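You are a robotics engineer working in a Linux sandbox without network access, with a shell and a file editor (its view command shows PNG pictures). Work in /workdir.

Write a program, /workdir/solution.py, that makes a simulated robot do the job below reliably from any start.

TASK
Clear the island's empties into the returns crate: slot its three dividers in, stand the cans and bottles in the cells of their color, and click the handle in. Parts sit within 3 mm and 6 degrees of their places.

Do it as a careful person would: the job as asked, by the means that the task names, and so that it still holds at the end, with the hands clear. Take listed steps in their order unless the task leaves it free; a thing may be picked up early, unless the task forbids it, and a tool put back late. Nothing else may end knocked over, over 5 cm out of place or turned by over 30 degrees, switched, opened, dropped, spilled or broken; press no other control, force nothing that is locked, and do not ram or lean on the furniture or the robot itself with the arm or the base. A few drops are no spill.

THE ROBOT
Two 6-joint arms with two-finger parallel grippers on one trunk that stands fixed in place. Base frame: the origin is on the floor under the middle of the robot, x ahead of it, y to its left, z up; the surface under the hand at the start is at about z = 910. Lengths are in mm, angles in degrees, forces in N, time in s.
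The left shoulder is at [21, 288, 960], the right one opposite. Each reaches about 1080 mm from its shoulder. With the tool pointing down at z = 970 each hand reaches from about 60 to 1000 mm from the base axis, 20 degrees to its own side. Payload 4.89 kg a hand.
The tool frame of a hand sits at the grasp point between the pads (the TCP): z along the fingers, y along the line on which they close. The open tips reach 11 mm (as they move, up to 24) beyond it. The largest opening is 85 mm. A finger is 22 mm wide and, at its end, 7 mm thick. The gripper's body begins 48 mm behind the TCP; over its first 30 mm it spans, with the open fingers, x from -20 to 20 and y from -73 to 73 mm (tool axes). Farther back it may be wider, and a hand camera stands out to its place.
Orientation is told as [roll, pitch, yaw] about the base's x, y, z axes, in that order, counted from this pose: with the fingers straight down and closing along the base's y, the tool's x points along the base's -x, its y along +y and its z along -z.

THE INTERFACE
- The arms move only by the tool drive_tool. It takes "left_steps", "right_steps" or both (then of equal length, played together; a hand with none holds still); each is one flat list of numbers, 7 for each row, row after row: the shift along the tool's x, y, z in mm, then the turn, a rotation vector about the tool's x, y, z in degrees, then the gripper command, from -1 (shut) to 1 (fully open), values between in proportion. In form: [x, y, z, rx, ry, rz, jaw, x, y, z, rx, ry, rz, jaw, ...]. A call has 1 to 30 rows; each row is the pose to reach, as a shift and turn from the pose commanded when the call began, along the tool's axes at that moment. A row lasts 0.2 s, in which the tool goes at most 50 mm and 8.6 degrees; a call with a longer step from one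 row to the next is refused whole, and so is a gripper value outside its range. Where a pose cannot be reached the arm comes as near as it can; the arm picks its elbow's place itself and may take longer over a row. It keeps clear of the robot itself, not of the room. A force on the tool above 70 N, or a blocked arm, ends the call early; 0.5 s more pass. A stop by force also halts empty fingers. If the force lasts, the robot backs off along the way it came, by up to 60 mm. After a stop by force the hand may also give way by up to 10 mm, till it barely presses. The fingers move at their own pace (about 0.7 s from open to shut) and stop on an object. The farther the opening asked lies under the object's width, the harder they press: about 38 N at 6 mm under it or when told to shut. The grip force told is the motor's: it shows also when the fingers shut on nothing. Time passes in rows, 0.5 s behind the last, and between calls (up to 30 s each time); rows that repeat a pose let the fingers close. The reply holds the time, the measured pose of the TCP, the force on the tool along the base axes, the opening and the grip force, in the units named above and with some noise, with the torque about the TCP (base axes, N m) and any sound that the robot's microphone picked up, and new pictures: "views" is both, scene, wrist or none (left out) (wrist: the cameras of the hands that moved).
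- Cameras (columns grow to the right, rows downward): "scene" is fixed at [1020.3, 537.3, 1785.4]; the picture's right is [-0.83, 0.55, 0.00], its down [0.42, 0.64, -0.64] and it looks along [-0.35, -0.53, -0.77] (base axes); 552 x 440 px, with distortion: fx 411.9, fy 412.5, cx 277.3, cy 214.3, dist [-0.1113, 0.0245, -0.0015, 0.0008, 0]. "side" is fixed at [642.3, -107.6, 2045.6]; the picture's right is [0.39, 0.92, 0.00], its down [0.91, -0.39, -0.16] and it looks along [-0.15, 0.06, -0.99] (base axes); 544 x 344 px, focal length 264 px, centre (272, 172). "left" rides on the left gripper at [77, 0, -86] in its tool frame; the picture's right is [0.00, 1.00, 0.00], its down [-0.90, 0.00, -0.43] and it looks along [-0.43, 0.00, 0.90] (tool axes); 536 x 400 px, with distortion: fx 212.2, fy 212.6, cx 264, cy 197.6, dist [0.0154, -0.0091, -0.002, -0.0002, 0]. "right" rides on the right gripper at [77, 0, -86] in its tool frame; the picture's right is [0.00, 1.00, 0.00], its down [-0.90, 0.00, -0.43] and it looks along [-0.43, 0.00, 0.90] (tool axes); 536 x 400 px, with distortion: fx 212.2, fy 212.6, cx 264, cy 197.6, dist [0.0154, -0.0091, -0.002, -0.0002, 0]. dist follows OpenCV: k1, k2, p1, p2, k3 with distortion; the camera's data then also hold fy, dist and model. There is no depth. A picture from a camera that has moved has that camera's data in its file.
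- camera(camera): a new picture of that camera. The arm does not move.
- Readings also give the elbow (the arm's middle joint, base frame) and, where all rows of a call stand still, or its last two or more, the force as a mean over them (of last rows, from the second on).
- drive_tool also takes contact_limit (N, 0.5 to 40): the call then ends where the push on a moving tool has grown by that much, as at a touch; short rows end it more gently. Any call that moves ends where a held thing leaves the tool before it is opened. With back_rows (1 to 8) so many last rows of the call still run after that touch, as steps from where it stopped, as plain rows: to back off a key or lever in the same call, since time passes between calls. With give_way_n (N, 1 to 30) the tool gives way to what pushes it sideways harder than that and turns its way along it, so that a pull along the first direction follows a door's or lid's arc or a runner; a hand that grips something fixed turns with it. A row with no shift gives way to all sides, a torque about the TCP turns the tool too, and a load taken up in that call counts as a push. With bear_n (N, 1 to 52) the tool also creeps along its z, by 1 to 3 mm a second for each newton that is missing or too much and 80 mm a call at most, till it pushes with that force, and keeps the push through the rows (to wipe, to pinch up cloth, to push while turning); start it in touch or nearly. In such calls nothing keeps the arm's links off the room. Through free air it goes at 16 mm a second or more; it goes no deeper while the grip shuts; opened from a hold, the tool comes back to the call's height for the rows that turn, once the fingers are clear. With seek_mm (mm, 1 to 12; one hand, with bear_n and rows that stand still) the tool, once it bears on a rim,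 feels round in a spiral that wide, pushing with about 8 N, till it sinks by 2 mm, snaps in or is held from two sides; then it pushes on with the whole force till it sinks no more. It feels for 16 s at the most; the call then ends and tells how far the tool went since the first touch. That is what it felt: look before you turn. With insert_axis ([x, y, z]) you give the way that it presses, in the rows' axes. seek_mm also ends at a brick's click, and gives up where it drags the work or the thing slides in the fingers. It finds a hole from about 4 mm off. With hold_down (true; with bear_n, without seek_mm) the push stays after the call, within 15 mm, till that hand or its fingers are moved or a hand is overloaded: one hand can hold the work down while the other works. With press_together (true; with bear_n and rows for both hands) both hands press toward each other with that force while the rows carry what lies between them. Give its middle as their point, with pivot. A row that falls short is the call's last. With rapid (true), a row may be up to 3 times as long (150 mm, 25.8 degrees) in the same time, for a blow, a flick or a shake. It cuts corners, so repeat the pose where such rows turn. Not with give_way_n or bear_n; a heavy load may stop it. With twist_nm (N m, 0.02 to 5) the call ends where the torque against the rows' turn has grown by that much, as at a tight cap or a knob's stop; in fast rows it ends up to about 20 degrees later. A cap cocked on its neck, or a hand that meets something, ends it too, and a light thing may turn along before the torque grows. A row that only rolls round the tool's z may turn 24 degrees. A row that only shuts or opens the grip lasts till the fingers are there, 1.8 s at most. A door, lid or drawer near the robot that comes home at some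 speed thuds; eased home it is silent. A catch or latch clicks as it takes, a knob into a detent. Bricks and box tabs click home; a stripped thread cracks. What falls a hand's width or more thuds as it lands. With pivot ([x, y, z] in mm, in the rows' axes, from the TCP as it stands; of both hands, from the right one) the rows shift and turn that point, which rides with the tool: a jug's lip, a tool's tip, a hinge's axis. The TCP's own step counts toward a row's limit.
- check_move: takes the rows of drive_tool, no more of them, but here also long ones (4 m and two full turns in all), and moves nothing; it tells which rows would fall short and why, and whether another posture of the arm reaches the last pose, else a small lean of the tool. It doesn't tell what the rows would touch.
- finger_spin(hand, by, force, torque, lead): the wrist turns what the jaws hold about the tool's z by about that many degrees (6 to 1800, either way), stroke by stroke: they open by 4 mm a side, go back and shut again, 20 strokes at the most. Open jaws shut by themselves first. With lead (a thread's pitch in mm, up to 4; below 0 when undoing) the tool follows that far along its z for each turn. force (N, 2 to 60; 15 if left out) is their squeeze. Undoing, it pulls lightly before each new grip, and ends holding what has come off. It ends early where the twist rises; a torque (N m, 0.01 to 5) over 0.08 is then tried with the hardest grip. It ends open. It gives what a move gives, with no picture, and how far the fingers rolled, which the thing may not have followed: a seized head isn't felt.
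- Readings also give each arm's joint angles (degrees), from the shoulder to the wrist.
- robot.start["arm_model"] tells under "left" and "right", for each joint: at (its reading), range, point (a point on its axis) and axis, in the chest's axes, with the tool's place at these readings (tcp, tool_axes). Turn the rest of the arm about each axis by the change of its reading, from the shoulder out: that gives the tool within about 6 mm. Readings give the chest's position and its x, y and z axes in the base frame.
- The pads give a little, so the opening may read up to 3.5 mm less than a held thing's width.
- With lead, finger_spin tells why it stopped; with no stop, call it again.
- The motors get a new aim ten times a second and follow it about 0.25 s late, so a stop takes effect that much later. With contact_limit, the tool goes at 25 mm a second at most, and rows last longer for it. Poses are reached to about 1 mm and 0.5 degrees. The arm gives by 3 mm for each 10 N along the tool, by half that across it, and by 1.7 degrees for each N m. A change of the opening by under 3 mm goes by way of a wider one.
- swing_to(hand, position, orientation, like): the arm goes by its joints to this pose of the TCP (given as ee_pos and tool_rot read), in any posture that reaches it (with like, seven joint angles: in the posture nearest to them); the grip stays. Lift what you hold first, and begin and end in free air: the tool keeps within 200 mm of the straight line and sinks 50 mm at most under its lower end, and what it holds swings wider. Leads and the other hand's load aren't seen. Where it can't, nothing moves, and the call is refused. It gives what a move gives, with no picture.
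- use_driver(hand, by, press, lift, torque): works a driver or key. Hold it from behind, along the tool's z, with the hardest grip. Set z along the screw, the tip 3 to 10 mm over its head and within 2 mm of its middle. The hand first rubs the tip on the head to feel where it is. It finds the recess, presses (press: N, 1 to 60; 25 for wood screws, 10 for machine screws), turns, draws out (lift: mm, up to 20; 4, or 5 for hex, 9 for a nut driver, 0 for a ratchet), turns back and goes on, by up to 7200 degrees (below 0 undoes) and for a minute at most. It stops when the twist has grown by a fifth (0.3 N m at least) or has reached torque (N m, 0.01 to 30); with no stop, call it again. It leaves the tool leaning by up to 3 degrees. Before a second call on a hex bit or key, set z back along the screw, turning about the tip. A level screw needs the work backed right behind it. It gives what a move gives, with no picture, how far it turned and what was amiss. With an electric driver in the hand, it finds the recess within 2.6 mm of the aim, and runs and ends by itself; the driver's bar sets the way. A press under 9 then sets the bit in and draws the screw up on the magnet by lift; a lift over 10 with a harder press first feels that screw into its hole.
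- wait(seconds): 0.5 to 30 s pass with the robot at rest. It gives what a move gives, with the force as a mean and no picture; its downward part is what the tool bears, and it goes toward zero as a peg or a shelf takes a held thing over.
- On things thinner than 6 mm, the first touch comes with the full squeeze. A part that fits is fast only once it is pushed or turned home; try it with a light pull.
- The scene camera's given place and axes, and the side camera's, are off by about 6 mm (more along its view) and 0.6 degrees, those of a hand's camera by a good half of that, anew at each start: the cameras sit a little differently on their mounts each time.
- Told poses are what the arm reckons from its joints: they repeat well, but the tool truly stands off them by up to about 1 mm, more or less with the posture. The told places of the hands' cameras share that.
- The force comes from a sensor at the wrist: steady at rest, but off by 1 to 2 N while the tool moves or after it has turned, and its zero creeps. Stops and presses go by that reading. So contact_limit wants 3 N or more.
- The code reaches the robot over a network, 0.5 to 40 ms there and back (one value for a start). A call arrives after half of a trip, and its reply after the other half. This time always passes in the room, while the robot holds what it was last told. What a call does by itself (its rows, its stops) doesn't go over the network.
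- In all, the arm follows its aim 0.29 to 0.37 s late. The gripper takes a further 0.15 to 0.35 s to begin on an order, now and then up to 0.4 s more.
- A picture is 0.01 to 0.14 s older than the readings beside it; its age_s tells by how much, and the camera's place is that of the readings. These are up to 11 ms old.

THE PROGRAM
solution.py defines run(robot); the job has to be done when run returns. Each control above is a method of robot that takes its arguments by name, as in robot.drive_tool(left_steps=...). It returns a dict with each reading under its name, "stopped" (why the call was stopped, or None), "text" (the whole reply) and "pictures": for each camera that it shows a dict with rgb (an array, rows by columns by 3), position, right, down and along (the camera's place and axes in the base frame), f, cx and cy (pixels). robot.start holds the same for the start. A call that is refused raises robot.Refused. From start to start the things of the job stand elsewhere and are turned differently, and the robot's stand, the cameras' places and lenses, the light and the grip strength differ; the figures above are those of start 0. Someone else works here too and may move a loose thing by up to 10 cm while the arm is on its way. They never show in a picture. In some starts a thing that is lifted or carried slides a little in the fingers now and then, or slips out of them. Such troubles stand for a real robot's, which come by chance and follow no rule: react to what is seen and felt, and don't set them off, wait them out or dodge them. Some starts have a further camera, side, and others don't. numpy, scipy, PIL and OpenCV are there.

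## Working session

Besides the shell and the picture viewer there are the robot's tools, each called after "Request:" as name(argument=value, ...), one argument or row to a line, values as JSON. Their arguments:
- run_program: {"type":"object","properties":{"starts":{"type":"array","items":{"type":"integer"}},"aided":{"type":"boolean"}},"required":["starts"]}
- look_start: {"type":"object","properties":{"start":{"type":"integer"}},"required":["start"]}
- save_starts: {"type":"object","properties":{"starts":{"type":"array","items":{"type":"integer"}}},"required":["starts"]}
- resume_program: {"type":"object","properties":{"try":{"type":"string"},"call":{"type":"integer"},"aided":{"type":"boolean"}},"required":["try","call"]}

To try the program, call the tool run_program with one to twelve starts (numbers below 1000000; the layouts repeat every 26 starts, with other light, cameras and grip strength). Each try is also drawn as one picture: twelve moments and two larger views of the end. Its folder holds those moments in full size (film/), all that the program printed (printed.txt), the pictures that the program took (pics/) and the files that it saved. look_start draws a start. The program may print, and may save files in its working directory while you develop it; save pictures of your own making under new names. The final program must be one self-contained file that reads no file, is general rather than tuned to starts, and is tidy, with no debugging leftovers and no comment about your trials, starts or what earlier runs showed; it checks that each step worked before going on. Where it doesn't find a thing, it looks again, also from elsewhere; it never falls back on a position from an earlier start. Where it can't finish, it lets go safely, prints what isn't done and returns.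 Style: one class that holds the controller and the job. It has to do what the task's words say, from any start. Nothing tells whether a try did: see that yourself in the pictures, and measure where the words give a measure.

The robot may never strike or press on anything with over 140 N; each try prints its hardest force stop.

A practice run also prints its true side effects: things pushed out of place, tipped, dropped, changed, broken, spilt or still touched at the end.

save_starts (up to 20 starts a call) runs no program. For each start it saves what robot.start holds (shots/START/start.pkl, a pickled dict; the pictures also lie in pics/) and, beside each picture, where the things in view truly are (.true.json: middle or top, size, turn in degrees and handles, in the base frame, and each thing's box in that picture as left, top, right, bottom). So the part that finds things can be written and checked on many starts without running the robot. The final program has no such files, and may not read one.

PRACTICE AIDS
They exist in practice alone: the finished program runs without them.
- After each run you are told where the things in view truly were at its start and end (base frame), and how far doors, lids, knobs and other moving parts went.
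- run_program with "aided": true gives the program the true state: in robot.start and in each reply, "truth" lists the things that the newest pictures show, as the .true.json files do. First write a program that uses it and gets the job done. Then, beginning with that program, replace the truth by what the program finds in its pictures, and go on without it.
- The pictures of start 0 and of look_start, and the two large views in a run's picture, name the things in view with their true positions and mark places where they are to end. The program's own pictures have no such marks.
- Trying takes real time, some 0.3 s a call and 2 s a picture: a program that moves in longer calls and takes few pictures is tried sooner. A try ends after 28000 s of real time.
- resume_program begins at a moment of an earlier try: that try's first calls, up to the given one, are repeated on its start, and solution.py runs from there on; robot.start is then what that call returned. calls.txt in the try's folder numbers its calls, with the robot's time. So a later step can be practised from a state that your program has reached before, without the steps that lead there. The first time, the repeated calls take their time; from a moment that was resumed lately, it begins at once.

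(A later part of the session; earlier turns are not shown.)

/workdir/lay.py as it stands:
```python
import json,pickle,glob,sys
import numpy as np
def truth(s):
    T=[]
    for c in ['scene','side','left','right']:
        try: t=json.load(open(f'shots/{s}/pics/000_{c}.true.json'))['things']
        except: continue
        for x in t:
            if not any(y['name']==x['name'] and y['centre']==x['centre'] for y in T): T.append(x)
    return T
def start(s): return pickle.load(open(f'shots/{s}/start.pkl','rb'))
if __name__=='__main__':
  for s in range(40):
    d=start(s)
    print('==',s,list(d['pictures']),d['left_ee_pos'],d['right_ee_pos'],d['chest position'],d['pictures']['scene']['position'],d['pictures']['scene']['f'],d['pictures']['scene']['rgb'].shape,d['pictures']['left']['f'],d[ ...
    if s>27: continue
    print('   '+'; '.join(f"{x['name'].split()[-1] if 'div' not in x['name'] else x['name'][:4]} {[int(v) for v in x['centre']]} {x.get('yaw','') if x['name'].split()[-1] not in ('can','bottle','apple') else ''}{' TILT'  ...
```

View /workdir/v/a.jpg

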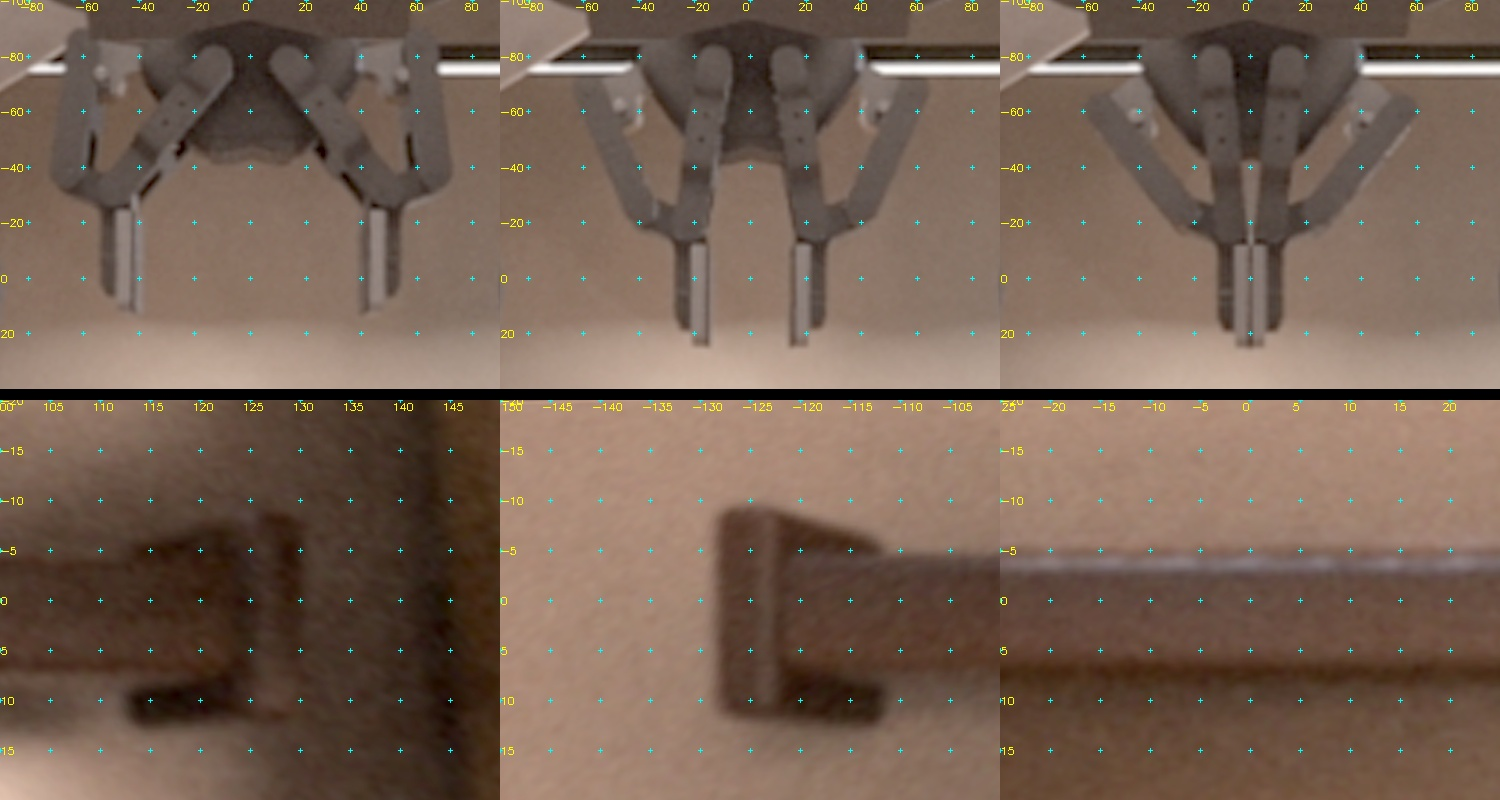

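```bash
mkdir -p /workdir/src; cd /workdir/src; cat > a_geom.py <<'E'
"""Packs the returns crate: dividers in, cans and bottles into their cells, handle clicked in.

Lengths are in mm, angles in degrees, forces in N. A pose is a 4 x 4 matrix in the base frame.
"""
import heapq
from itertools import product
from types import SimpleNamespace as Record

import cv2
import numpy as np
from scipy.optimize import least_squares
from scipy.spatial.transform import Rotation

# ------------------------------------------------------------------------------------ poses

UP = np.array([0.0, 0.0, 1.0])
DOWN = np.diag([-1.0, 1.0, -1.0, 1.0])


def pose(place=(0, 0, 0), turn=(0, 0, 0)):
    """The pose with this place and this rotation vector."""
    result = np.eye(4)
    result[:3, :3] = cv2.Rodrigues(np.radians(np.array(turn, float)))[0]
    result[:3, 3] = place
    return result


def yawed(angle, place=(0, 0, 0)):
    return pose(place, (0, 0, angle))


def shifted(frame, shift):
    result = frame.copy()
    result[:3, 3] += shift
    return result


def inverse(frame):
    return np.linalg.inv(frame)


def apply(frame, points):
    return np.asarray(points, float) @ frame[:3, :3].T + frame[:3, 3]


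def turn_of(frame):
    return Rotation.from_matrix(frame[:3, :3]).as_rotvec(degrees=True)


def yaw_of(frame):
    return np.degrees(np.arctan2(frame[1, 0], frame[0, 0]))


def lean_of(frame):
    return np.degrees(np.arccos(np.clip(frame[2, 2], -1, 1)))


def norm(vectors):
    return np.sqrt(np.square(vectors).sum(-1))


def unit(vectors):
    return vectors / np.maximum(norm(vectors), 1e-9)[..., None]


def wrap(angle, period=360):
    return (angle + period / 2) % period - period / 2


def apart(first, second):
    """The distance and the angle between two poses."""
    change = inverse(first) @ second
    return norm(change[:3, 3]), norm(turn_of(change))


def line(first, last, step=20.0, step_angle=6.0):
    """Evenly spaced poses behind `first`, up to `last`."""
    change = inverse(first) @ last
    shift, turn = change[:3, 3], turn_of(change)
    count = int(max(1, np.ceil(norm(shift) / step), np.ceil(norm(turn) / step_angle)))
    return [first @ pose(shift * k / count, turn * k / count) for k in range(1, count + 1)]


def chain(poses, step=20.0):
    """The poses with straight lines between them."""
    return [poses[0]] + [p for a, b in zip(poses, poses[1:]) for p in line(a, b, step)]


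# ----------------------------------------------------------------------------------- things

TABLE = 910.0
FLOOR, RIM, POST = 8.0, 54.0, 217.0      # heights in the crate
PITCH = 79.0                             # from cell to cell
COLUMN = {"red": -PITCH, "green": 0.0, "bottle": PITCH}
ROUND = tuple(COLUMN)
DIVIDERS = ("long", "short")
HALF_LENGTH = {"long": 115.0, "short": 75.5, "handle": 132.0}
FOOT = {"long": 31.0, "short": 31.0, "handle": 9.0, "red": 61.0, "green": 61.0, "bottle": 100.0}


def box(centre, half):
    return Record(centre=np.array(centre, float), half=np.array(half, float), round=False)


def drum(radius, low, high):
    return Record(centre=np.array([0, 0, (low + high) / 2]),
                  half=np.array([radius, radius, (high - low) / 2]), round=True)


SOLIDS = {
    "crate": [box((0, 0, 4), (124, 84.5, 4))]
    + [box((0, s * 80.5, 27), (124, 4, 27)) for s in (-1, 1)]
    + [box((s * 120, 0, 27), (4, 84.5, 27)) for s in (-1, 1)]
    + [box((s * 120, 0, 135.5), (4, 18, 81.5)) for s in (-1, 1)],
    "block": [box((0, 0, 4), (75, 66.5, 4))],
    "long": [box((0, 0, 0), (115, 2.5, 31))],
    "short": [box((0, 0, 0), (75.5, 2.5, 31))],
    "handle": [box((0, 0, 0), (126, 6, 6))] + [box((s * 129, 0, 0), (3, 11, 9)) for s in (-1, 1)],
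    "red": [drum(33, -61, 49), drum(28, 49, 61)],
    "green": [drum(33, -61, 49), drum(28, 49, 61)],
    "bottle": [drum(32, -100, 58), drum(25, 58, 76), drum(15.5, 76, 104)],
}


def make_thing(kind, frame, solids=None):
    return Record(kind=kind, pose=frame, solids=solids or SOLIDS[kind], seat=None, token=object())


def without(things, *left_out):
    return [t for t in things if not any(t is other for other in left_out)]


def solid_distance(solid, points):
    """Signed distance of points, given in the thing's frame, from one of its solids."""
    over = np.abs(points - solid.centre)
    if solid.round:
        over = np.stack([norm(over[..., :2]), over[..., 2]], -1) - solid.half[1:]
    else:
        over = over - solid.half
    return norm(np.maximum(over, 0)) + np.minimum(over.max(-1), 0)


def clearances(centres, radii, things, cap=60.0):
    """How far each sphere stays from the nearest thing, up to `cap`."""
    points, sizes = centres.reshape(-1, 3), np.broadcast_to(radii, centres.shape[:-1]).ravel()
    result = np.full(len(points), cap)
    low = np.flatnonzero(points[:, 2] - sizes < TABLE + 260 + cap)
    x, y, size = points[low, 0], points[low, 1], sizes[low]
    for thing in things:
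        reach = max(norm(np.abs(s.centre) + s.half) for s in thing.solids) + cap
        near = low[np.hypot(x - thing.pose[0, 3], y - thing.pose[1, 3]) < reach + size]
        if len(near):
            local = (points[near] - thing.pose[:3, 3]) @ thing.pose[:3, :3]
            distance = np.min([solid_distance(s, local) for s in thing.solids], 0)
            result[near] = np.minimum(result[near], distance - sizes[near])
    return result.reshape(centres.shape[:-1])


def skin(kind, spacing=16.0):
    """Points all over the outside of a thing, in its own frame."""
    points = []
    for solid in SOLIDS[kind]:
        axes = [np.linspace(-h, h, int(2 * h / spacing) + 2) for h in solid.half]
        if solid.round:
            angles = np.radians(np.arange(0, 360, 30))
            grid = np.array([(solid.half[0] * np.cos(a), solid.half[0] * np.sin(a), z)
                             for a in angles for z in axes[2]])
        else:
            grid = np.array(list(product(*axes)))
            grid = grid[(np.abs(grid) > solid.half - 1e-6).sum(1) >= 2]
        points.append(grid + solid.centre)
    return np.concatenate(points)


SKIN = {kind: skin(kind) for kind in SOLIDS}

# ------------------------------------------------------------------------------------- arms

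HANDS = ("left", "right")
OTHER = {"left": "right", "right": "left"}
SIDE = {"left": 1.0, "right": -1.0}
SHOULDER = {hand: np.array([60.0, 420.0 * SIDE[hand], 960.0]) for hand in HANDS}
UPPER_ARM, FOREARM, WRIST_ASIDE, WRIST_AHEAD, TOOL_LENGTH = 425.0, 392.0, 134.0, 100.0, 242.0
OPEN = 85.0
ARM_RADII = np.array([67.0] * 10 + [60, 56, 52, 48, 46, 46] + [46] * 4)


def tip_of(gap):
    """How far the finger tips reach beyond the TCP at this opening."""
    return np.sqrt(57.15 ** 2 - (gap / 2 - 5) ** 2) - 32.7


def hand_spheres(gap):
    """Spheres (x, y, z, radius) in the tool frame: of the fingers, and of the rest of the hand."""
    y, tip = gap / 2, tip_of(gap)
    finger = [(8, y + 3.5, tip - 3.3, 3.5), (6, y + 6, tip - 11, 6), (6, y + 6, tip - 21, 6),
              (6, y + 6, tip - 31, 6), (6, y + 9, tip - 45, 9), (5, y + 21, tip - 47, 9)]
    knuckle, hinge = np.array([y + 21, tip - 47]), np.array([52 + gap / 8, -62 - gap * gap / 360])
    finger += [(4, *(knuckle + (hinge - knuckle) * k / 3), 10) for k in (1, 2, 3)]
    finger += [(11, y / 2 + 10, tip / 2 - 63, 9)]
    fingers = np.concatenate([np.array(finger) * (a, b, 1, 1) for a in (-1, 1) for b in (-1, 1)])
    body = [(0, 14, -65, 21), (0, -14, -65, 21), (0, 28, -88, 24), (0, -28, -88, 24),
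            (0, 0, -108, 38), (0, 0, -130, 41), (0, 0, -155, 45), (0, 0, -185, 46),
            (0, 0, -215, 46), (83, 10, -100, 22), (83, -10, -100, 22), (55, 0, -116, 22)]
    return fingers, np.array(body, float)


def arm_posture(hand, poses):
    """For tool poses: the slack to the arm's limits, and sphere centres along its links."""
    side, along = SIDE[hand], poses[:, :3, 2]
    wrist = poses[:, :3, 3] - TOOL_LENGTH * along - SHOULDER[hand]
    radial = norm(wrist[:, :2])
    heading = (np.arctan2(wrist[:, 1], wrist[:, 0])
               + side * np.arcsin(WRIST_ASIDE / np.maximum(radial, WRIST_ASIDE)))
    ahead = np.stack([np.cos(heading), np.sin(heading), 0 * heading], 1)
    across = np.cross(UP, ahead)
    link = np.cross(along, across)
    bend = np.degrees(np.arcsin(np.minimum(norm(link), 1)))
    link = unit(link)
    end = wrist - WRIST_AHEAD * link + side * WRIST_ASIDE * across
    span = norm(end)
    opening = (UPPER_ARM ** 2 + span ** 2 - FOREARM ** 2) / (2 * UPPER_ARM * span)
    rise = np.arctan2(end[:, 2], (end * ahead).sum(1)) + np.arccos(np.clip(opening, -1, 1))
    elbow = UPPER_ARM * (np.cos(rise)[:, None] * ahead + np.sin(rise)[:, None] * UP)
    roll = np.degrees(np.arccos(np.clip(-(poses[:, :3, 0] * link).sum(1), -1, 1)))
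    inward = -side * across
    centres = [elbow * k + inward * d for k in (0.2, 0.4, 0.6, 0.8, 1) for d in (115, 165)]
    centres += [elbow + (end - elbow) * k for k in np.linspace(0, 1, 6)]
    centres += [end + inward * 70, wrist - 105 * link, wrist - 50 * link, wrist - 10 * along]
    slack = np.stack([812 - span, 3 * (171 - roll),
                      np.min([span - 300, radial - 270, 3 * (bend - 25)], 0)], 1)
    return slack, np.stack(centres, 1) + SHOULDER[hand]


def robot_spheres(hand, tool, gap):
    """All spheres (x, y, z, radius) of one arm with its hand."""
    spheres = np.concatenate(hand_spheres(gap))
    spheres[:, :3] = apply(tool, spheres[:, :3])
    return np.concatenate([spheres, np.c_[arm_posture(hand, tool[None])[1][0], ARM_RADII]])


def margins(hand, poses, gap, things, load=None, other_arm=None):
    """For each pose, the room left at the joints and around arm, hand, fingers and load."""
    poses = np.asarray(poses)
    slack, arm = arm_posture(hand, poses)
    if slack.min() < 0:
        return slack
    groups = [(arm, ARM_RADII + 6)]
    fingers, body = hand_spheres(gap)
    for spheres in [body + (0, 0, 0, 3), fingers] + ([] if load is None else [load]):
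        centres = spheres[:, :3] @ poses[:, :3, :3].transpose(0, 2, 1) + poses[:, None, :3, 3]
        groups.append((centres, spheres[:, 3]))
    centres = np.concatenate([c for c, _ in groups], 1)
    radii = np.concatenate([r for _, r in groups])
    room = np.minimum(clearances(centres, radii, things), centres[..., 2] - radii - TABLE + 1)
    if other_arm is not None:
        squares = (np.square(centres).sum(-1)[..., None] - 2 * centres @ other_arm[:, :3].T
                   + np.square(other_arm[:, :3]).sum(-1))
        room = np.minimum(room, (np.sqrt(np.abs(squares)) - other_arm[:, 3]).min(-1) - radii - 30)
    starts = np.cumsum([0] + [len(r) for _, r in groups[:-1]])
    return np.c_[slack, np.minimum.reduceat(room, starts, 1)]


def tightness(room):
    """A cost for each row of margins: nothing when all is roomy, infinite on a touch."""
    cost = (100 / (np.clip(room, 0, 50) + 3) - 100 / 53).sum(-1)
    return np.where(room.min(-1) < 0, np.inf, cost)


def to_state(hand, tool):
    """A tool pose as place, yaw (as the wrist has to wind to it) and lean."""
    x, y, z, w = Rotation.from_matrix((tool @ DOWN)[:3, :3]).as_quat()
    wrist = tool[:3, 3] - TOOL_LENGTH * tool[:3, 2] - SHOULDER[hand]
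    heading = np.degrees(np.arctan2(wrist[1], wrist[0])
                         + SIDE[hand] * np.arcsin(min(1, WRIST_ASIDE / norm(wrist[:2]))))
    link = np.cross(tool[:3, 2], yawed(heading)[:3, 1])
    roll = np.degrees(np.arctan2(-link @ tool[:3, 1], -link @ tool[:3, 0]))
    yaw = heading + roll + wrap(2 * np.degrees(np.arctan2(z, w)) - heading - roll)
    return np.r_[tool[:3, 3], yaw, turn_of(yawed(-yaw) @ tool @ DOWN)[:2]]


def from_state(state):
    return yawed(state[3], state[:3]) @ pose(turn=(state[4], state[5], 0)) @ DOWN


def state_line(first, last, step):
    change = last - first
    count = int(max(1, np.ceil(norm(change[:3]) / step),
                    np.ceil((abs(change[3]) + norm(change[4:])) / (step / 4.5))))
    return [from_state(first + change * k / count) for k in range(1, count + 1)]


def waypoints(hand, first, last):
    """States above both ends of a route and drawn back toward the shoulder."""
    states = []
    for own, far in ((first, last), (last, first)):
        back = unit((SHOULDER[hand] - own[:3]) * (1, 1, 0))
        aside = np.cross(UP, back)
        for rise, pull, slide in ((35, 0, 0), (80, 0, 0), (140, 0, 0), (210, 0, 0), (280, 0, 0),
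                                  (20, 70, 0), (70, 50, 0), (140, 100, 0), (220, 170, 0),
                                  (160, 280, 0), (290, 330, 0), (30, 30, 90), (30, 30, -90),
                                  (90, 110, 180), (90, 110, -180), (160, -120, 0)):
            place = own[:3] + rise * UP + pull * back + slide * aside
            states.append(np.r_[place, own[3:]])
            if rise >= 140:
                states += [np.r_[place, far[3:]], np.r_[place, (own[3] + far[3]) / 2, 0, 0]]
    return states


def find_route(hand, start, goal, room_at):
    """The cheapest free way between two tool poses as a list of poses, or None."""
    first, last = to_state(hand, start), to_state(hand, goal)
    ends = [room_at([p]) for p in (start, goal)]
    if ends[1].min() < -2:
        return None
    states = [first, last] + [s for s in waypoints(hand, first, last)
                              if room_at([from_state(s)]).min() > 2]

    def length(a, b):
        change = states[a] - states[b]
        return norm(change[:3]) + 1.5 * abs(change[3]) + 3 * norm(change[4:])

    def price(a, b):
        poses = line(from_state(states[a]), from_state(states[a]))[:0]
        poses += state_line(states[a], states[b], 14.0)
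        room = room_at(poses)
        for end, tool, own in zip((0, 1), (start, goal), ends):
            if end in (a, b) and own.min() < 1:
                close = norm(np.array(poses)[:, :3, 3] - tool[:3, 3]) < 30
                count = min(room.shape[1], own.shape[1])
                room[close, :count] += np.maximum(1 - own[0, :count], 0)
        return length(a, b) + 25 + 2.5 * tightness(room).sum()

    parent, queue = {}, [(0.0, True, 0.0, 0, 0)]
    while queue and 1 not in parent:
        _, priced, cost, node, before = heapq.heappop(queue)
        if node in parent:
            continue
        if not priced:
            cost += price(before, node)
            if np.isfinite(cost):
                heapq.heappush(queue, (cost + 1.5 * length(node, 1), True, cost, node, before))
            continue
        parent[node] = before
        for after in set(range(len(states))) - set(parent):
            guess = cost + 1.3 * length(node, after) + 25 + 1.5 * length(after, 1)
            heapq.heappush(queue, (guess, False, cost, after, node))
    if 1 not in parent:
        return None
    poses, node = [], 1
    while node:
        poses = state_line(states[parent[node]], states[node], 34.0) + poses
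        node = parent[node]
        poses = [from_state(states[node])] * bool(node) + poses
    return poses

E
cat > b_plan.py <<'E'

# ------------------------------------------------------------------------- grips and seats


def grip_at(place, tilt, width, opening, cost):
    """A way to hold a thing: the tool's pose in the thing's frame, leaning about the jaws' line."""
    return Record(pose=pose(place, (0, -tilt, 0)) @ DOWN, width=width, opening=opening,
                  cost=cost + (tilt / 20) ** 2 + max(tilt, 0) / 15)


def grips(kind):
    if kind in DIVIDERS:
        places = (0, -20, 20, -62, 62) if kind == "long" else (-30, 30, -42, 42)
        return [grip_at((x - 8 * np.sin(np.radians(t)), 0, 25), t, 5, 24, abs(x) / 8)
                for x in places for t in range(-40, 41, 10)]
    if kind == "handle":
        lift = lambda t: 24.5 * np.cos(np.radians(t)) + 11 * abs(np.sin(np.radians(t))) - 7
        return [grip_at((x - 20 * np.sin(np.radians(t)), 0, lift(t)), t, 12, 34, abs(x) / 5)
                for x in (0, -40, 40) for t in range(-50, 51, 10)]
    if kind == "bottle":
        return [grip_at((-8 * np.sin(np.radians(t)), 0, 98 + 8 * np.cos(np.radians(t))), t, 30, 60, 0)
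                for t in range(-60, 61, 15)]
    return [grip_at((0, 0, 37), t, 65, OPEN, 0) for t in range(-60, 61, 15)]


def turns_of(kind):
    """The turns about its own z that leave a thing as it is."""
    return [yawed(a) for a in range(0, 360, 15 if kind in ROUND else 180)]


def seats(kind):
    """Where things of this kind belong, in the crate's frame."""
    if kind in ROUND:
        return [pose((COLUMN[kind], s * PITCH / 2, FLOOR + FOOT[kind])) for s in (-1, 1)]
    if kind == "short":
        return [yawed(90, (s * PITCH / 2, 0, FLOOR + FOOT[kind])) for s in (-1, 1)]
    return [pose((0, 0, FLOOR + FOOT[kind] if kind == "long" else POST - 14))]


def entries(kind):
    """Ways into the seat, each as poses of the thing relative to it."""
    if kind == "long":
        return [[yawed(a, (0, 0, 54)), pose((0, 0, 54)), np.eye(4)] for a in (-24, 24)]
    height = {"short": 72, "handle": 32}.get(kind, 76)
    return [[pose((0, 0, height)), np.eye(4)]]


def way_cost(hand, poses, gap, things):
    return float(tightness(margins(hand, chain(poses, 25.0), gap, things).min(0)))


def reachable(hand, poses):
    return arm_posture(hand, np.asarray(poses))[0].min() >= 0


def pick_options(hand, thing, grip, things):
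    """Ways to take the thing with this grip, the cheapest first."""
    options, others = [], without(things, thing)
    for turn in turns_of(thing.kind):
        tool = thing.pose @ turn @ grip.pose
        before, lifted = tool @ pose((0, 0, -60)), shifted(tool, 30 * UP)
        if tool[2, 2] < -0.3 and reachable(hand, [before, tool, lifted]):
            cost = way_cost(hand, [before, tool, lifted], grip.opening, others)
            options.append(Record(cost=cost, turn=turn))
    return sorted((o for o in options if np.isfinite(o.cost)), key=lambda o: o.cost)


def place_options(hand, thing, grip, goals, ways, things):
    """Ways to bring the thing to one of the goals with this grip, the cheapest first."""
    options, others = [], without(things, thing)
    for (number, goal), way, turn in product(enumerate(goals), ways, turns_of(thing.kind)):
        tools = [goal @ step @ turn @ grip.pose for step in way]
        tools.append(tools[-1] @ pose((0, 0, -45)))
        if tools[-1][2, 2] < -0.3 and reachable(hand, tools):
            cost = way_cost(hand, tools, grip.width + 12, others)
            options.append(Record(cost=cost, turn=turn, goal=number, way=way))
    return sorted((o for o in options if np.isfinite(o.cost)), key=lambda o: o.cost)


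def plan_carry(thing, goals, ways, things, hands=HANDS):
    """Ways for one hand to carry the thing to one of the goals, the cheapest first."""
    plans = []
    for grip, hand in product(sorted(grips(thing.kind), key=lambda g: g.cost), hands):
        picks = pick_options(hand, thing, grip, things)
        places = picks and place_options(hand, thing, grip, goals, ways, things)
        if places:
            plans.append(Record(cost=grip.cost + picks[0].cost + places[0].cost, hand=hand,
                                thing=thing, grip=grip, pick=picks[0], place=places[0]))
    return sorted(plans, key=lambda p: p.cost)

E
cd ..; cat > tw.py <<'E'
from lay import *
def world(S,s):
    T=truth(s); W=[]; n=0
    for t in T:
        k={'returns crate':'crate','long divider':'long','short divider':'short','handle bar':'handle','empty water bottle':'bottle','soda can':'can'}.get(t['name'])
        c=np.array(t['centre'])
        if k=='can': k='red' if n<2 else 'green'; n+=1
        if k=='crate': c[2]=910
        if k: W.append(S.make_thing(k,S.yawed(t['yaw'],c)))
        if k=='long': W.append(S.make_thing('block',W[-1].pose@S.pose((0,-46,-39))))
        if t['name']=='apple': W.append(S.make_thing('other',S.pose(c),[S.drum(39,-34,34)]))
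        if t['name']=='chip bag': W.append(S.make_thing('other',S.yawed(-14,c),[S.box((0,0,0),(85,110,40))]))
    return W
E
cat > t1.py <<'E'
import types,time,sys
from tw import *
S=types.ModuleType('S'); exec(open('src/a_geom.py').read()+open('src/b_plan.py').read(),S.__dict__)
for s in range(int(sys.argv[1]),26,2):
    W=world(S,s); C=W[0]; out=[]; t0=time.time()
    for kinds in (['long'],['short'],['green'],['red'],['bottle'],['handle']):
        k=kinds[0]; free=S.seats(k); todo=[t for t in W if t.kind==k]
        while todo:
            P=sorted([p for t in todo for p in S.plan_carry(t,[C.pose@x for x in free],S.entries(k),W)[:1]],key=lambda p:p.cost)
            if P:
                p=P[-1] if k in S.ROUND else P[0]; t=p.thing; g=p.place.goal; tilt=round(np.degrees(np.arcsin(p.grip.pose[0,2])))
                out.append(f"{k[:3]}:{p.hand[0]}{tilt:+d}{'/%d'%p.grip.pose[0,3] if k in('long','handle') else ''}({p.pick.cost:.0f},{p.place.cost:.0f})")
            else: t=todo[0]; g=0; out.append(k.upper()+':NONE')
            t.pose=C.pose@free.pop(g); todo=S.without(todo,t)
    print(s,' '.join(out),'%.0fs'%(time.time()-t0),flush=True)
E
export OMP_NUM_THREADS=1; python3 t1.py 0 > /tmp/o0 & python3 t1.py 1 > /tmp/o1; wait; sort -n /tmp/o0 /tmp/o1
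```

```text
0 lon:r-10/1(11,3) sho:r+0(8,4) sho:r-10(1,3) gre:l+0(0,2) gre:l+0(0,2) red:l+15(0,4) RED:NONE bot:l-15(0,1) bot:l+0(0,1) han:r-30/9(12,1) 14s
1 lon:r-10/1(9,3) sho:r+0(8,4) sho:r-10(1,3) gre:l+0(2,2) gre:l+0(1,2) red:r+15(0,4) red:l+15(0,10) bot:l+0(0,1) bot:l+0(0,1) han:r-30/9(12,0) 14s
2 lon:l-10/1(9,2) sho:l+0(8,4) sho:r-20(1,3) gre:l+0(0,2) gre:l+0(0,2) red:l+15(5,4) red:l+15(1,10) bot:l+0(0,1) bot:l+0(0,1) han:r-30/9(11,0) 14s
3 lon:l-10/1(11,2) sho:r-10(9,4) sho:r-20(3,6) gre:l-15(2,2) gre:l+0(0,3) red:l+30(5,10) red:l+15(0,17) bot:l-15(0,1) bot:l-15(0,2) han:r-40/12(12,2) 13s
4 lon:r-10/1(9,4) sho:r+0(8,4) sho:r-20(1,4) gre:l+0(2,2) gre:l+0(1,2) red:l+15(3,4) red:l+15(0,11) bot:l+0(0,1) bot:l+0(0,1) han:r-30/9(12,1) 12s
5 lon:r-10/1(9,3) sho:r+0(8,4) sho:r-10(1,3) gre:l+0(2,2) gre:l+0(0,2) red:l+15(1,4) red:l+15(0,11) bot:l+0(0,1) bot:l+0(0,1) han:r-40/12(27,0) 16s
6 lon:l-10/1(11,3) sho:r-10(9,3) sho:r-20(1,3) gre:l+0(1,2) gre:l+0(1,3) red:l+30(6,10) red:l+15(0,33) bot:l+0(0,1) bot:l-15(0,2) han:r-40/12(11,1) 9s
7 lon:l-10/1(10,2) sho:r+0(8,4) sho:r-30(3,4) gre:l+0(0,2) gre:l+0(0,2) red:l+30(10,10) red:l+15(0,12) bot:l+0(0,1) bot:l-15(0,2) han:r-30/9(12,0) 13s
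8 lon:r-10/1(9,4) sho:r+0(8,4) sho:r-10(1,3) gre:l+0(0,2) gre:l-15(0,4) red:l+15(3,4) RED:NONE bot:l-30(0,1) bot:l-15(0,2) HANDLE:NONE 10s
9 lon:r-10/1(9,5) sho:r-10(9,3) sho:r-20(1,5) gre:l-15(3,2) gre:l+15(0,6) red:l+15(5,4) RED:NONE bot:l-15(0,2) bot:l-30(0,6) han:r-30/9(11,0) 8s
10 lon:l-10/1(9,3) sho:l-10(9,3) sho:l-10(3,3) gre:l+0(0,2) gre:l+0(0,2) red:l+15(0,4) RED:NONE bot:l+0(0,1) bot:l+0(0,1) han:l+10/-3(14,0) 13s
11 lon:r-10/1(9,3) sho:r+0(8,4) sho:r+10(1,3) gre:l-15(0,2) gre:l-15(0,4) red:r+15(3,4) red:l+30(0,29) bot:r-15(0,1) bot:l-15(0,2) han:r-30/9(13,1) 9s
12 lon:r-10/1(9,4) sho:r-10(9,3) sho:r-20(3,3) gre:l+0(3,2) gre:l+0(0,2) red:l+15(5,4) red:l+15(1,10) bot:l+0(0,1) bot:l+0(0,1) han:r-30/9(13,0) 14s
13 lon:l-10/1(10,2) sho:l+0(8,4) sho:l-10(2,3) gre:l-15(1,2) gre:l-15(0,2) red:l+15(0,4) red:l+15(0,10) bot:l+0(0,1) bot:l+0(0,1) han:r-30/9(11,2) 11s
14 lon:l-10/1(10,2) sho:l-10(10,4) sho:r-10(3,4) gre:l+0(0,2) gre:l+0(0,3) red:l+15(0,4) RED:NONE bot:l-30(0,1) bot:l-15(0,2) han:r-40/12(13,3) 8s
15 lon:l-10/1(9,2) sho:r-10(9,3) sho:r-20(1,4) gre:l-45(18,3) gre:l+0(0,3) red:l+15(3,4) RED:NONE bot:l-30(3,1) bot:l-15(0,1) han:r-50/15(16,1) 10s
16 lon:r-10/1(9,3) sho:r+0(8,4) sho:r-10(1,3) gre:l+0(0,2) gre:l+0(0,3) red:l+15(0,4) red:l+0(0,30) bot:l+0(0,1) bot:l-15(0,2) HANDLE:NONE 16s
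17 lon:r-10/1(9,4) sho:r+0(8,4) sho:l-10(2,3) gre:l+0(0,2) gre:l+0(0,2) red:r+15(1,4) red:l+15(0,10) bot:l+0(0,1) bot:l+0(0,1) han:r-20/6(13,0) 13s
18 lon:r-10/1(9,3) sho:r+0(8,4) sho:r-10(1,3) gre:r+0(0,2) gre:l+0(0,3) red:l+15(1,4) red:l+15(0,22) bot:l+0(0,1) bot:l-15(0,2) han:r-20/6(11,0) 12s
19 LONG:NONE SHORT:NONE SHORT:NONE gre:l+45(0,6) GREEN:NONE RED:NONE RED:NONE bot:l-45(0,9) bot:l+45(0,11) HANDLE:NONE 5s
20 lon:r-10/1(9,4) sho:r+0(8,4) sho:r-10(3,3) gre:l+0(1,2) gre:l+0(0,3) red:r+30(2,11) red:l+15(5,25) bot:l-15(0,1) bot:l-15(0,2) han:r-30/9(13,1) 9s
21 lon:l-10/1(10,2) sho:r+0(8,4) sho:l-10(2,3) gre:l+0(0,2) gre:l+0(0,2) red:l+15(0,4) red:l+15(0,10) bot:l+0(0,1) bot:l+0(0,1) han:r-20/6(12,0) 13s
22 lon:r-10/1(9,7) sho:r-10(9,3) sho:r-30(3,7) gre:r-15(0,3) gre:l-15(0,2) red:l+15(0,4) RED:NONE bot:l-30(0,1) bot:r-45(0,2) han:r-30/9(13,1) 8s
23 lon:r-10/1(9,4) sho:r+0(8,4) sho:r-20(1,3) gre:l-15(0,2) gre:l+0(0,2) red:r+30(1,11) red:l+15(0,11) bot:l-30(0,1) bot:l+0(0,1) han:l-10/3(11,0) 12s
24 lon:r-10/1(9,3) sho:r+0(8,4) sho:r-10(3,3) gre:l+0(2,2) gre:l+0(0,2) red:l+30(2,10) red:l+15(0,11) bot:l-15(0,1) bot:l+0(0,1) han:r-20/6(13,1) 11s
25 lon:r-10/1(9,3) sho:r+0(8,4) sho:r+0(3,4) gre:r+0(0,2) gre:l+0(0,3) red:r+15(2,4) red:l+15(1,25) bot:r-15(0,1) bot:l+0(0,2) han:r-20/6(13,0) 12s
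```

```bash
cd /workdir; sed -i 's/        poses = line(from_state(states\[a\]), from_state(states\[a\]))\[:0\]//; s/        poses += state_line(states\[a\], states\[b\], 14.0)/        poses = state_line(states[a], states[b], 14.0)/' src/a_geom.py
cat > exp3.py <<'E'
import pickle
np.set_printoptions(suppress=True,precision=1,linewidth=200)
class X:
    def __init__(s,robot):
        s.robot=robot; s.now=robot.start; s.gap={h:OPEN for h in HANDS}; s.load={h:None for h in HANDS}; s.pics=[]
        s.things=[]; n=0
        for t in robot.start['truth']:
            k=s.kind(t); c=np.array(t['centre'])
            if k=='can': k='red' if n<2 else 'green'; n+=1
            if k=='crate': c[2]=910
            if k: s.things.append(make_thing(k,yawed(t['yaw'],c)))
            if k=='long': s.things.append(make_thing('block',s.things[-1].pose@pose((0,-46,-39))))
            if t['name']=='apple': s.things.append(make_thing('other',pose(c),[drum(39,-34,34)]))
            if t['name']=='chip bag': s.things.append(make_thing('other',yawed(-14,c),[box((0,0,0),(85,110,40))]))
        s.crate=s.things[0]
    def kind(s,t): return {'returns crate':'crate','long divider':'long','short divider':'short','handle bar':'handle','empty water bottle':'bottle','soda can':'can'}.get(t['name'])
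    def tool(s,h):
        T=pose(s.now[h+'_ee_pos']); T[:3,:3]=Rotation.from_euler('xyz',s.now[h+'_tool_rot'],degrees=True).as_matrix(); return T@DOWN
    def drive(s,h,poses,tag='',base=None,**kw):
        poses=list(poses)
        while poses:
            b=s.tool(h) if base is None else base
            poses=line(b,poses[0],45,8)+poses[1:]
            part,poses=poses[:30],poses[30:]; rows=[]
            for p in part:
                d=inverse(b)@p; rows+=[*d[:3,3],*turn_of(d),s.gap[h]/42.5-1]
            s.now=r=s.robot.drive_tool(**{h+'_steps':[float(x) for x in rows]},**kw)
            ex={k:v for k,v in r.items() if 'joints allow' not in k and not k.startswith(('left_','right_','chest','stops so','hardest')) and k not in('t','text','stopped','pictures','truth')}
            if tag or ex: print(f"  t{r['t']} {h[0]} {tag} err",s.tool(h)[:3,3]-part[-1][:3,3],turn_of(s.tool(h)@inverse(part[-1])),'F',r[h+'_ft_force'],r[h+'_ft_torque'],'gap',r[h+'_finger_gap'],r[h+'_finger_force'],ex or '')
            if r['stopped']: return r['stopped']
    def move(s,h,goal,skip=()):
        th=without(s.things,*skip); o=robot_spheres(OTHER[h],s.tool(OTHER[h]),OPEN)
        r=find_route(h,s.tool(h),goal,lambda P:margins(h,P,min(85,s.now[h+'_finger_gap']),th,s.load[h],o))
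        if r is None: print('NO ROUTE',margins(h,[s.tool(h),goal],min(85,s.now[h+'_finger_gap']),th,s.load[h],o)); return 'no route'
        return s.drive(h,r) or s.drive(h,[goal]*2)
    def jaw(s,h,g,tag=''): s.gap[h]=g; s.drive(h,[s.tool(h)]*2,tag)
    def look(s,c,tag,thing=None):
        r=s.robot.camera(camera=c); p=r['pictures'][c]; p.update(cam=c,truth=r['truth'],tag=tag,now={k:v for k,v in s.now.items() if k not in('pictures','truth')},kind=thing and thing.kind)
        s.pics.append(p)
        for th in [s.crate]+([thing] if thing else []):
            c_=[t for t in r['truth'] if s.kind(t)==th.kind or (s.kind(t)=='can' and th.kind in('red','green'))]
            if not c_:
                if th is thing: print('  ',tag,'not seen')
                continue
            t=min(c_,key=lambda t:norm(t['centre']-th.pose[:3,3])); c0=np.array(t['centre'])
            if th is s.crate: c0[2]=910
            new=yawed(t['yaw'] if th.kind not in ROUND else yaw_of(th.pose),c0)
            if th is not s.crate and abs(wrap(yaw_of(new)-yaw_of(th.pose)))>90: new=new@yawed(180)
            d=inverse(th.pose)@new
            if th is thing or norm(d[:3,3])>0.1: print('  ',tag,th.kind,'off',d[:3,3],'%.1f'%yaw_of(d),'tilt',t['tilt'],'!!!!' if norm(d[:3,3])>3.5 or t['tilt']>2 else '',t if t['tilt']>10 else '')
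            th.pose=new; th.tilt=t['tilt']
    def carry(s,p,seat):
        h,t,g=p.hand,p.thing,p.grip; o=OTHER[h]
        print(t.kind,h,'tilt',round(np.degrees(np.arcsin(g.pose[0,2]))),'t',s.now['t'])
        park=pose((400,520*SIDE[o],1300))@DOWN
        if apart(s.tool(o),park)[0]>20: s.move(o,park)
        s.jaw(h,g.opening)
        T=lambda:t.pose@p.pick.turn@g.pose
        if s.move(h,T()@pose((0,0,-90))) and s.move(h,T()@pose((0,0,-60))): return 'fail'
        old=t.pose; s.look(h,'pre',t)
        if apart(old,t.pose)[0]>10: return 'again'
        s.drive(h,line(s.tool(h),T()@pose((0,0,-45))))
        st=s.drive(h,line(s.tool(h),T(),5),'down',contact_limit=8)
        if st: s.drive(h,line(s.tool(h),T()@pose((0,0,-80)))); s.look(h,'blocked',t); return 'again'
        s.jaw(h,0,'shut'); held=inverse(s.tool(h))@t.pose
        if s.now[h+'_finger_gap']<1: s.jaw(h,g.opening); s.drive(h,line(s.tool(h),T()@pose((0,0,-80)))); s.look(h,'missed',t); return 'again'
        s.drive(h,line(s.tool(h),shifted(s.tool(h),30*UP),8),'lift')
        t.pose=s.tool(h)@held; s.look(h,'lifted',t)
        pts=apply(held,SKIN[t.kind]); s.load[h]=np.c_[pts,np.zeros(len(pts))]
        held=inverse(g.pose); Q=lambda k:s.crate.pose@seat@p.place.way[k]@p.place.turn@inverse(held)
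        st=s.move(h,Q(0),[t]); t.pose=s.tool(h)@held
        s.look(h,'hover',t)
        if st or s.now[h+'_finger_gap']<1:
            print('LOST',st,s.tool(h)[:3,3]); s.now=s.robot.wait(seconds=3); print(s.now['text'][-200:]); s.look('scene','lost',t); s.look(h,'lost',t); s.load[h]=None; return 'fail' if t.tilt>10 else 'again'
        if t.kind=='long': s.look('scene','hoverscene',t)
        d=inverse(s.tool(h))@t.pose
        if norm(d[:3,3]-held[:3,3])>2: held[:3,3]=d[:3,3]
        s.drive(h,[Q(0)]*2)
        for k in range(1,len(p.place.way)):
            st=s.drive(h,line(s.tool(h),Q(k),4,2)+[Q(k)]*2,'in',contact_limit=8)
        if t.kind not in ROUND:
            t.pose=s.tool(h)@held; s.look(h,'in',t)
            if not st or s.tool(h)[2,3]-Q(-1)[2,3]<16: s.drive(h,line(s.tool(h),shifted(Q(-1),-10*UP),1.5),'press',contact_limit=25)
        s.load[h]=None; s.jaw(h,g.width+12,'open'); t.pose=s.crate.pose@seat
        s.drive(h,line(s.tool(h),s.tool(h)@pose((0,0,-45)),10)+[s.tool(h)@pose((0,0,-45))]*2); s.look(h,'done',t)
    def run(s):
        for k in ['long','short','green','red','bottle','handle']:
            free=seats(k); todo=[t for t in s.things if t.kind==k]; n=0
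            while todo:
                P=sorted([p for t in todo for p in plan_carry(t,[s.crate.pose@x for x in free],entries(k),s.things)[:1]],key=lambda p:p.cost)
                if not P: print(k,'no plan'); break
                p=P[-1] if k in ROUND else P[0]; n+=1
                if s.carry(p,free[p.place.goal])!='again' or n>4: free.pop(p.place.goal); todo=without(todo,p.thing)
def run(robot):
    x=X(robot)
    try: x.run()
    finally: pickle.dump(x.pics,open('pics.pkl','wb')); print('\n'*3000)
E
cat src/a_geom.py src/b_plan.py exp3.py > solution.py
```

```text
(no output)
```

Request:
run_program(
  starts=[1],
  aided=true,
)

```text
start 1: the program ran to its end; ended at 297 s after 156 calls; force stops 0; side effects: crate handle on the floor; red can broken; green can broken; pressed on island top with the arm or base; picture: runs/006_start1/film.png
truly, at the start (base frame, mm): returns crate middle [625.0, 184.0, 1018.0], turned 93.0 degrees; long divider middle [629.0, -133.0, 949.0], turned 79.0 degrees; short divider middle [697.0, -146.0, 949.0], turned 79.0 degrees; short divider middle [663.0, -139.0, 949.0], turned 79.0 degrees; soda can middle [832.0, -135.0, 971.0], turned -70.0 degrees; soda can middle [827.0, 311.0, 971.0], turned -96.0 degrees; soda can middle [402.0, -5.0, 971.0], turned 123.0 degrees; soda can middle [619.0, 408.0, 971.0], turned -122.0 degrees; empty water bottle middle [290.0, 27.0, 1010.0], turned -97.0 degrees; empty water bottle middle [511.0, -49.0, 1010.0], turned -2.0 degrees; handle bar middle [781.0, 110.0, 919.0], turned 99.0 degrees; bottle cap middle [511.0, -49.0, 1108.0], turned -2.0 degrees; bottle cap middle [290.0, 27.0, 1108.0], turned -97.0 degrees; apple middle [461.0, 191.0, 944.0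], turned 120.0 degrees; chip bag middle [455.0, 375.0, 945.0]; slotted block middle [674.0, -142.0, 922.0], turned 79.0 degrees
truly, at the end (base frame, mm): returns crate middle [591.0, 122.0, 1018.0], turned 65.0 degrees; long divider middle [591.0, 122.0, 950.0], turned -115.0 degrees; short divider middle [574.0, 87.0, 950.0], turned -25.0 degrees; short divider middle [607.0, 158.0, 950.0], turned -25.0 degrees; soda can middle [832.0, -135.0, 971.0], turned -70.0 degrees; soda can middle [594.0, 32.0, 980.0], turned -123.0 degrees; soda can middle [402.0, -5.0, 971.0], turned 123.0 degrees; soda can middle [624.0, 105.0, 980.0], turned 2.0 degrees; empty water bottle middle [290.0, 27.0, 1010.0], turned -97.0 degrees; empty water bottle middle [587.0, 209.0, 1019.0], turned 35.0 degrees; handle bar middle [746.0, -479.0, 9.0], turned 165.0 degrees; bottle cap middle [587.0, 209.0, 1117.0], turned 35.0 degrees; chip bag middle [455.0, 375.0, 945.0]; apple middle [461.0, 191.0, 944.0], turned 120.0 degrees; bottle cap middle [290.0, 27.0, 1108.0], turned -97.0 degrees
truly, parts that move: tongs arm turns from 0 (shut) to 8 (open) degrees: -0 at the start, -0 to -0 on the way, -0 at the end
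```

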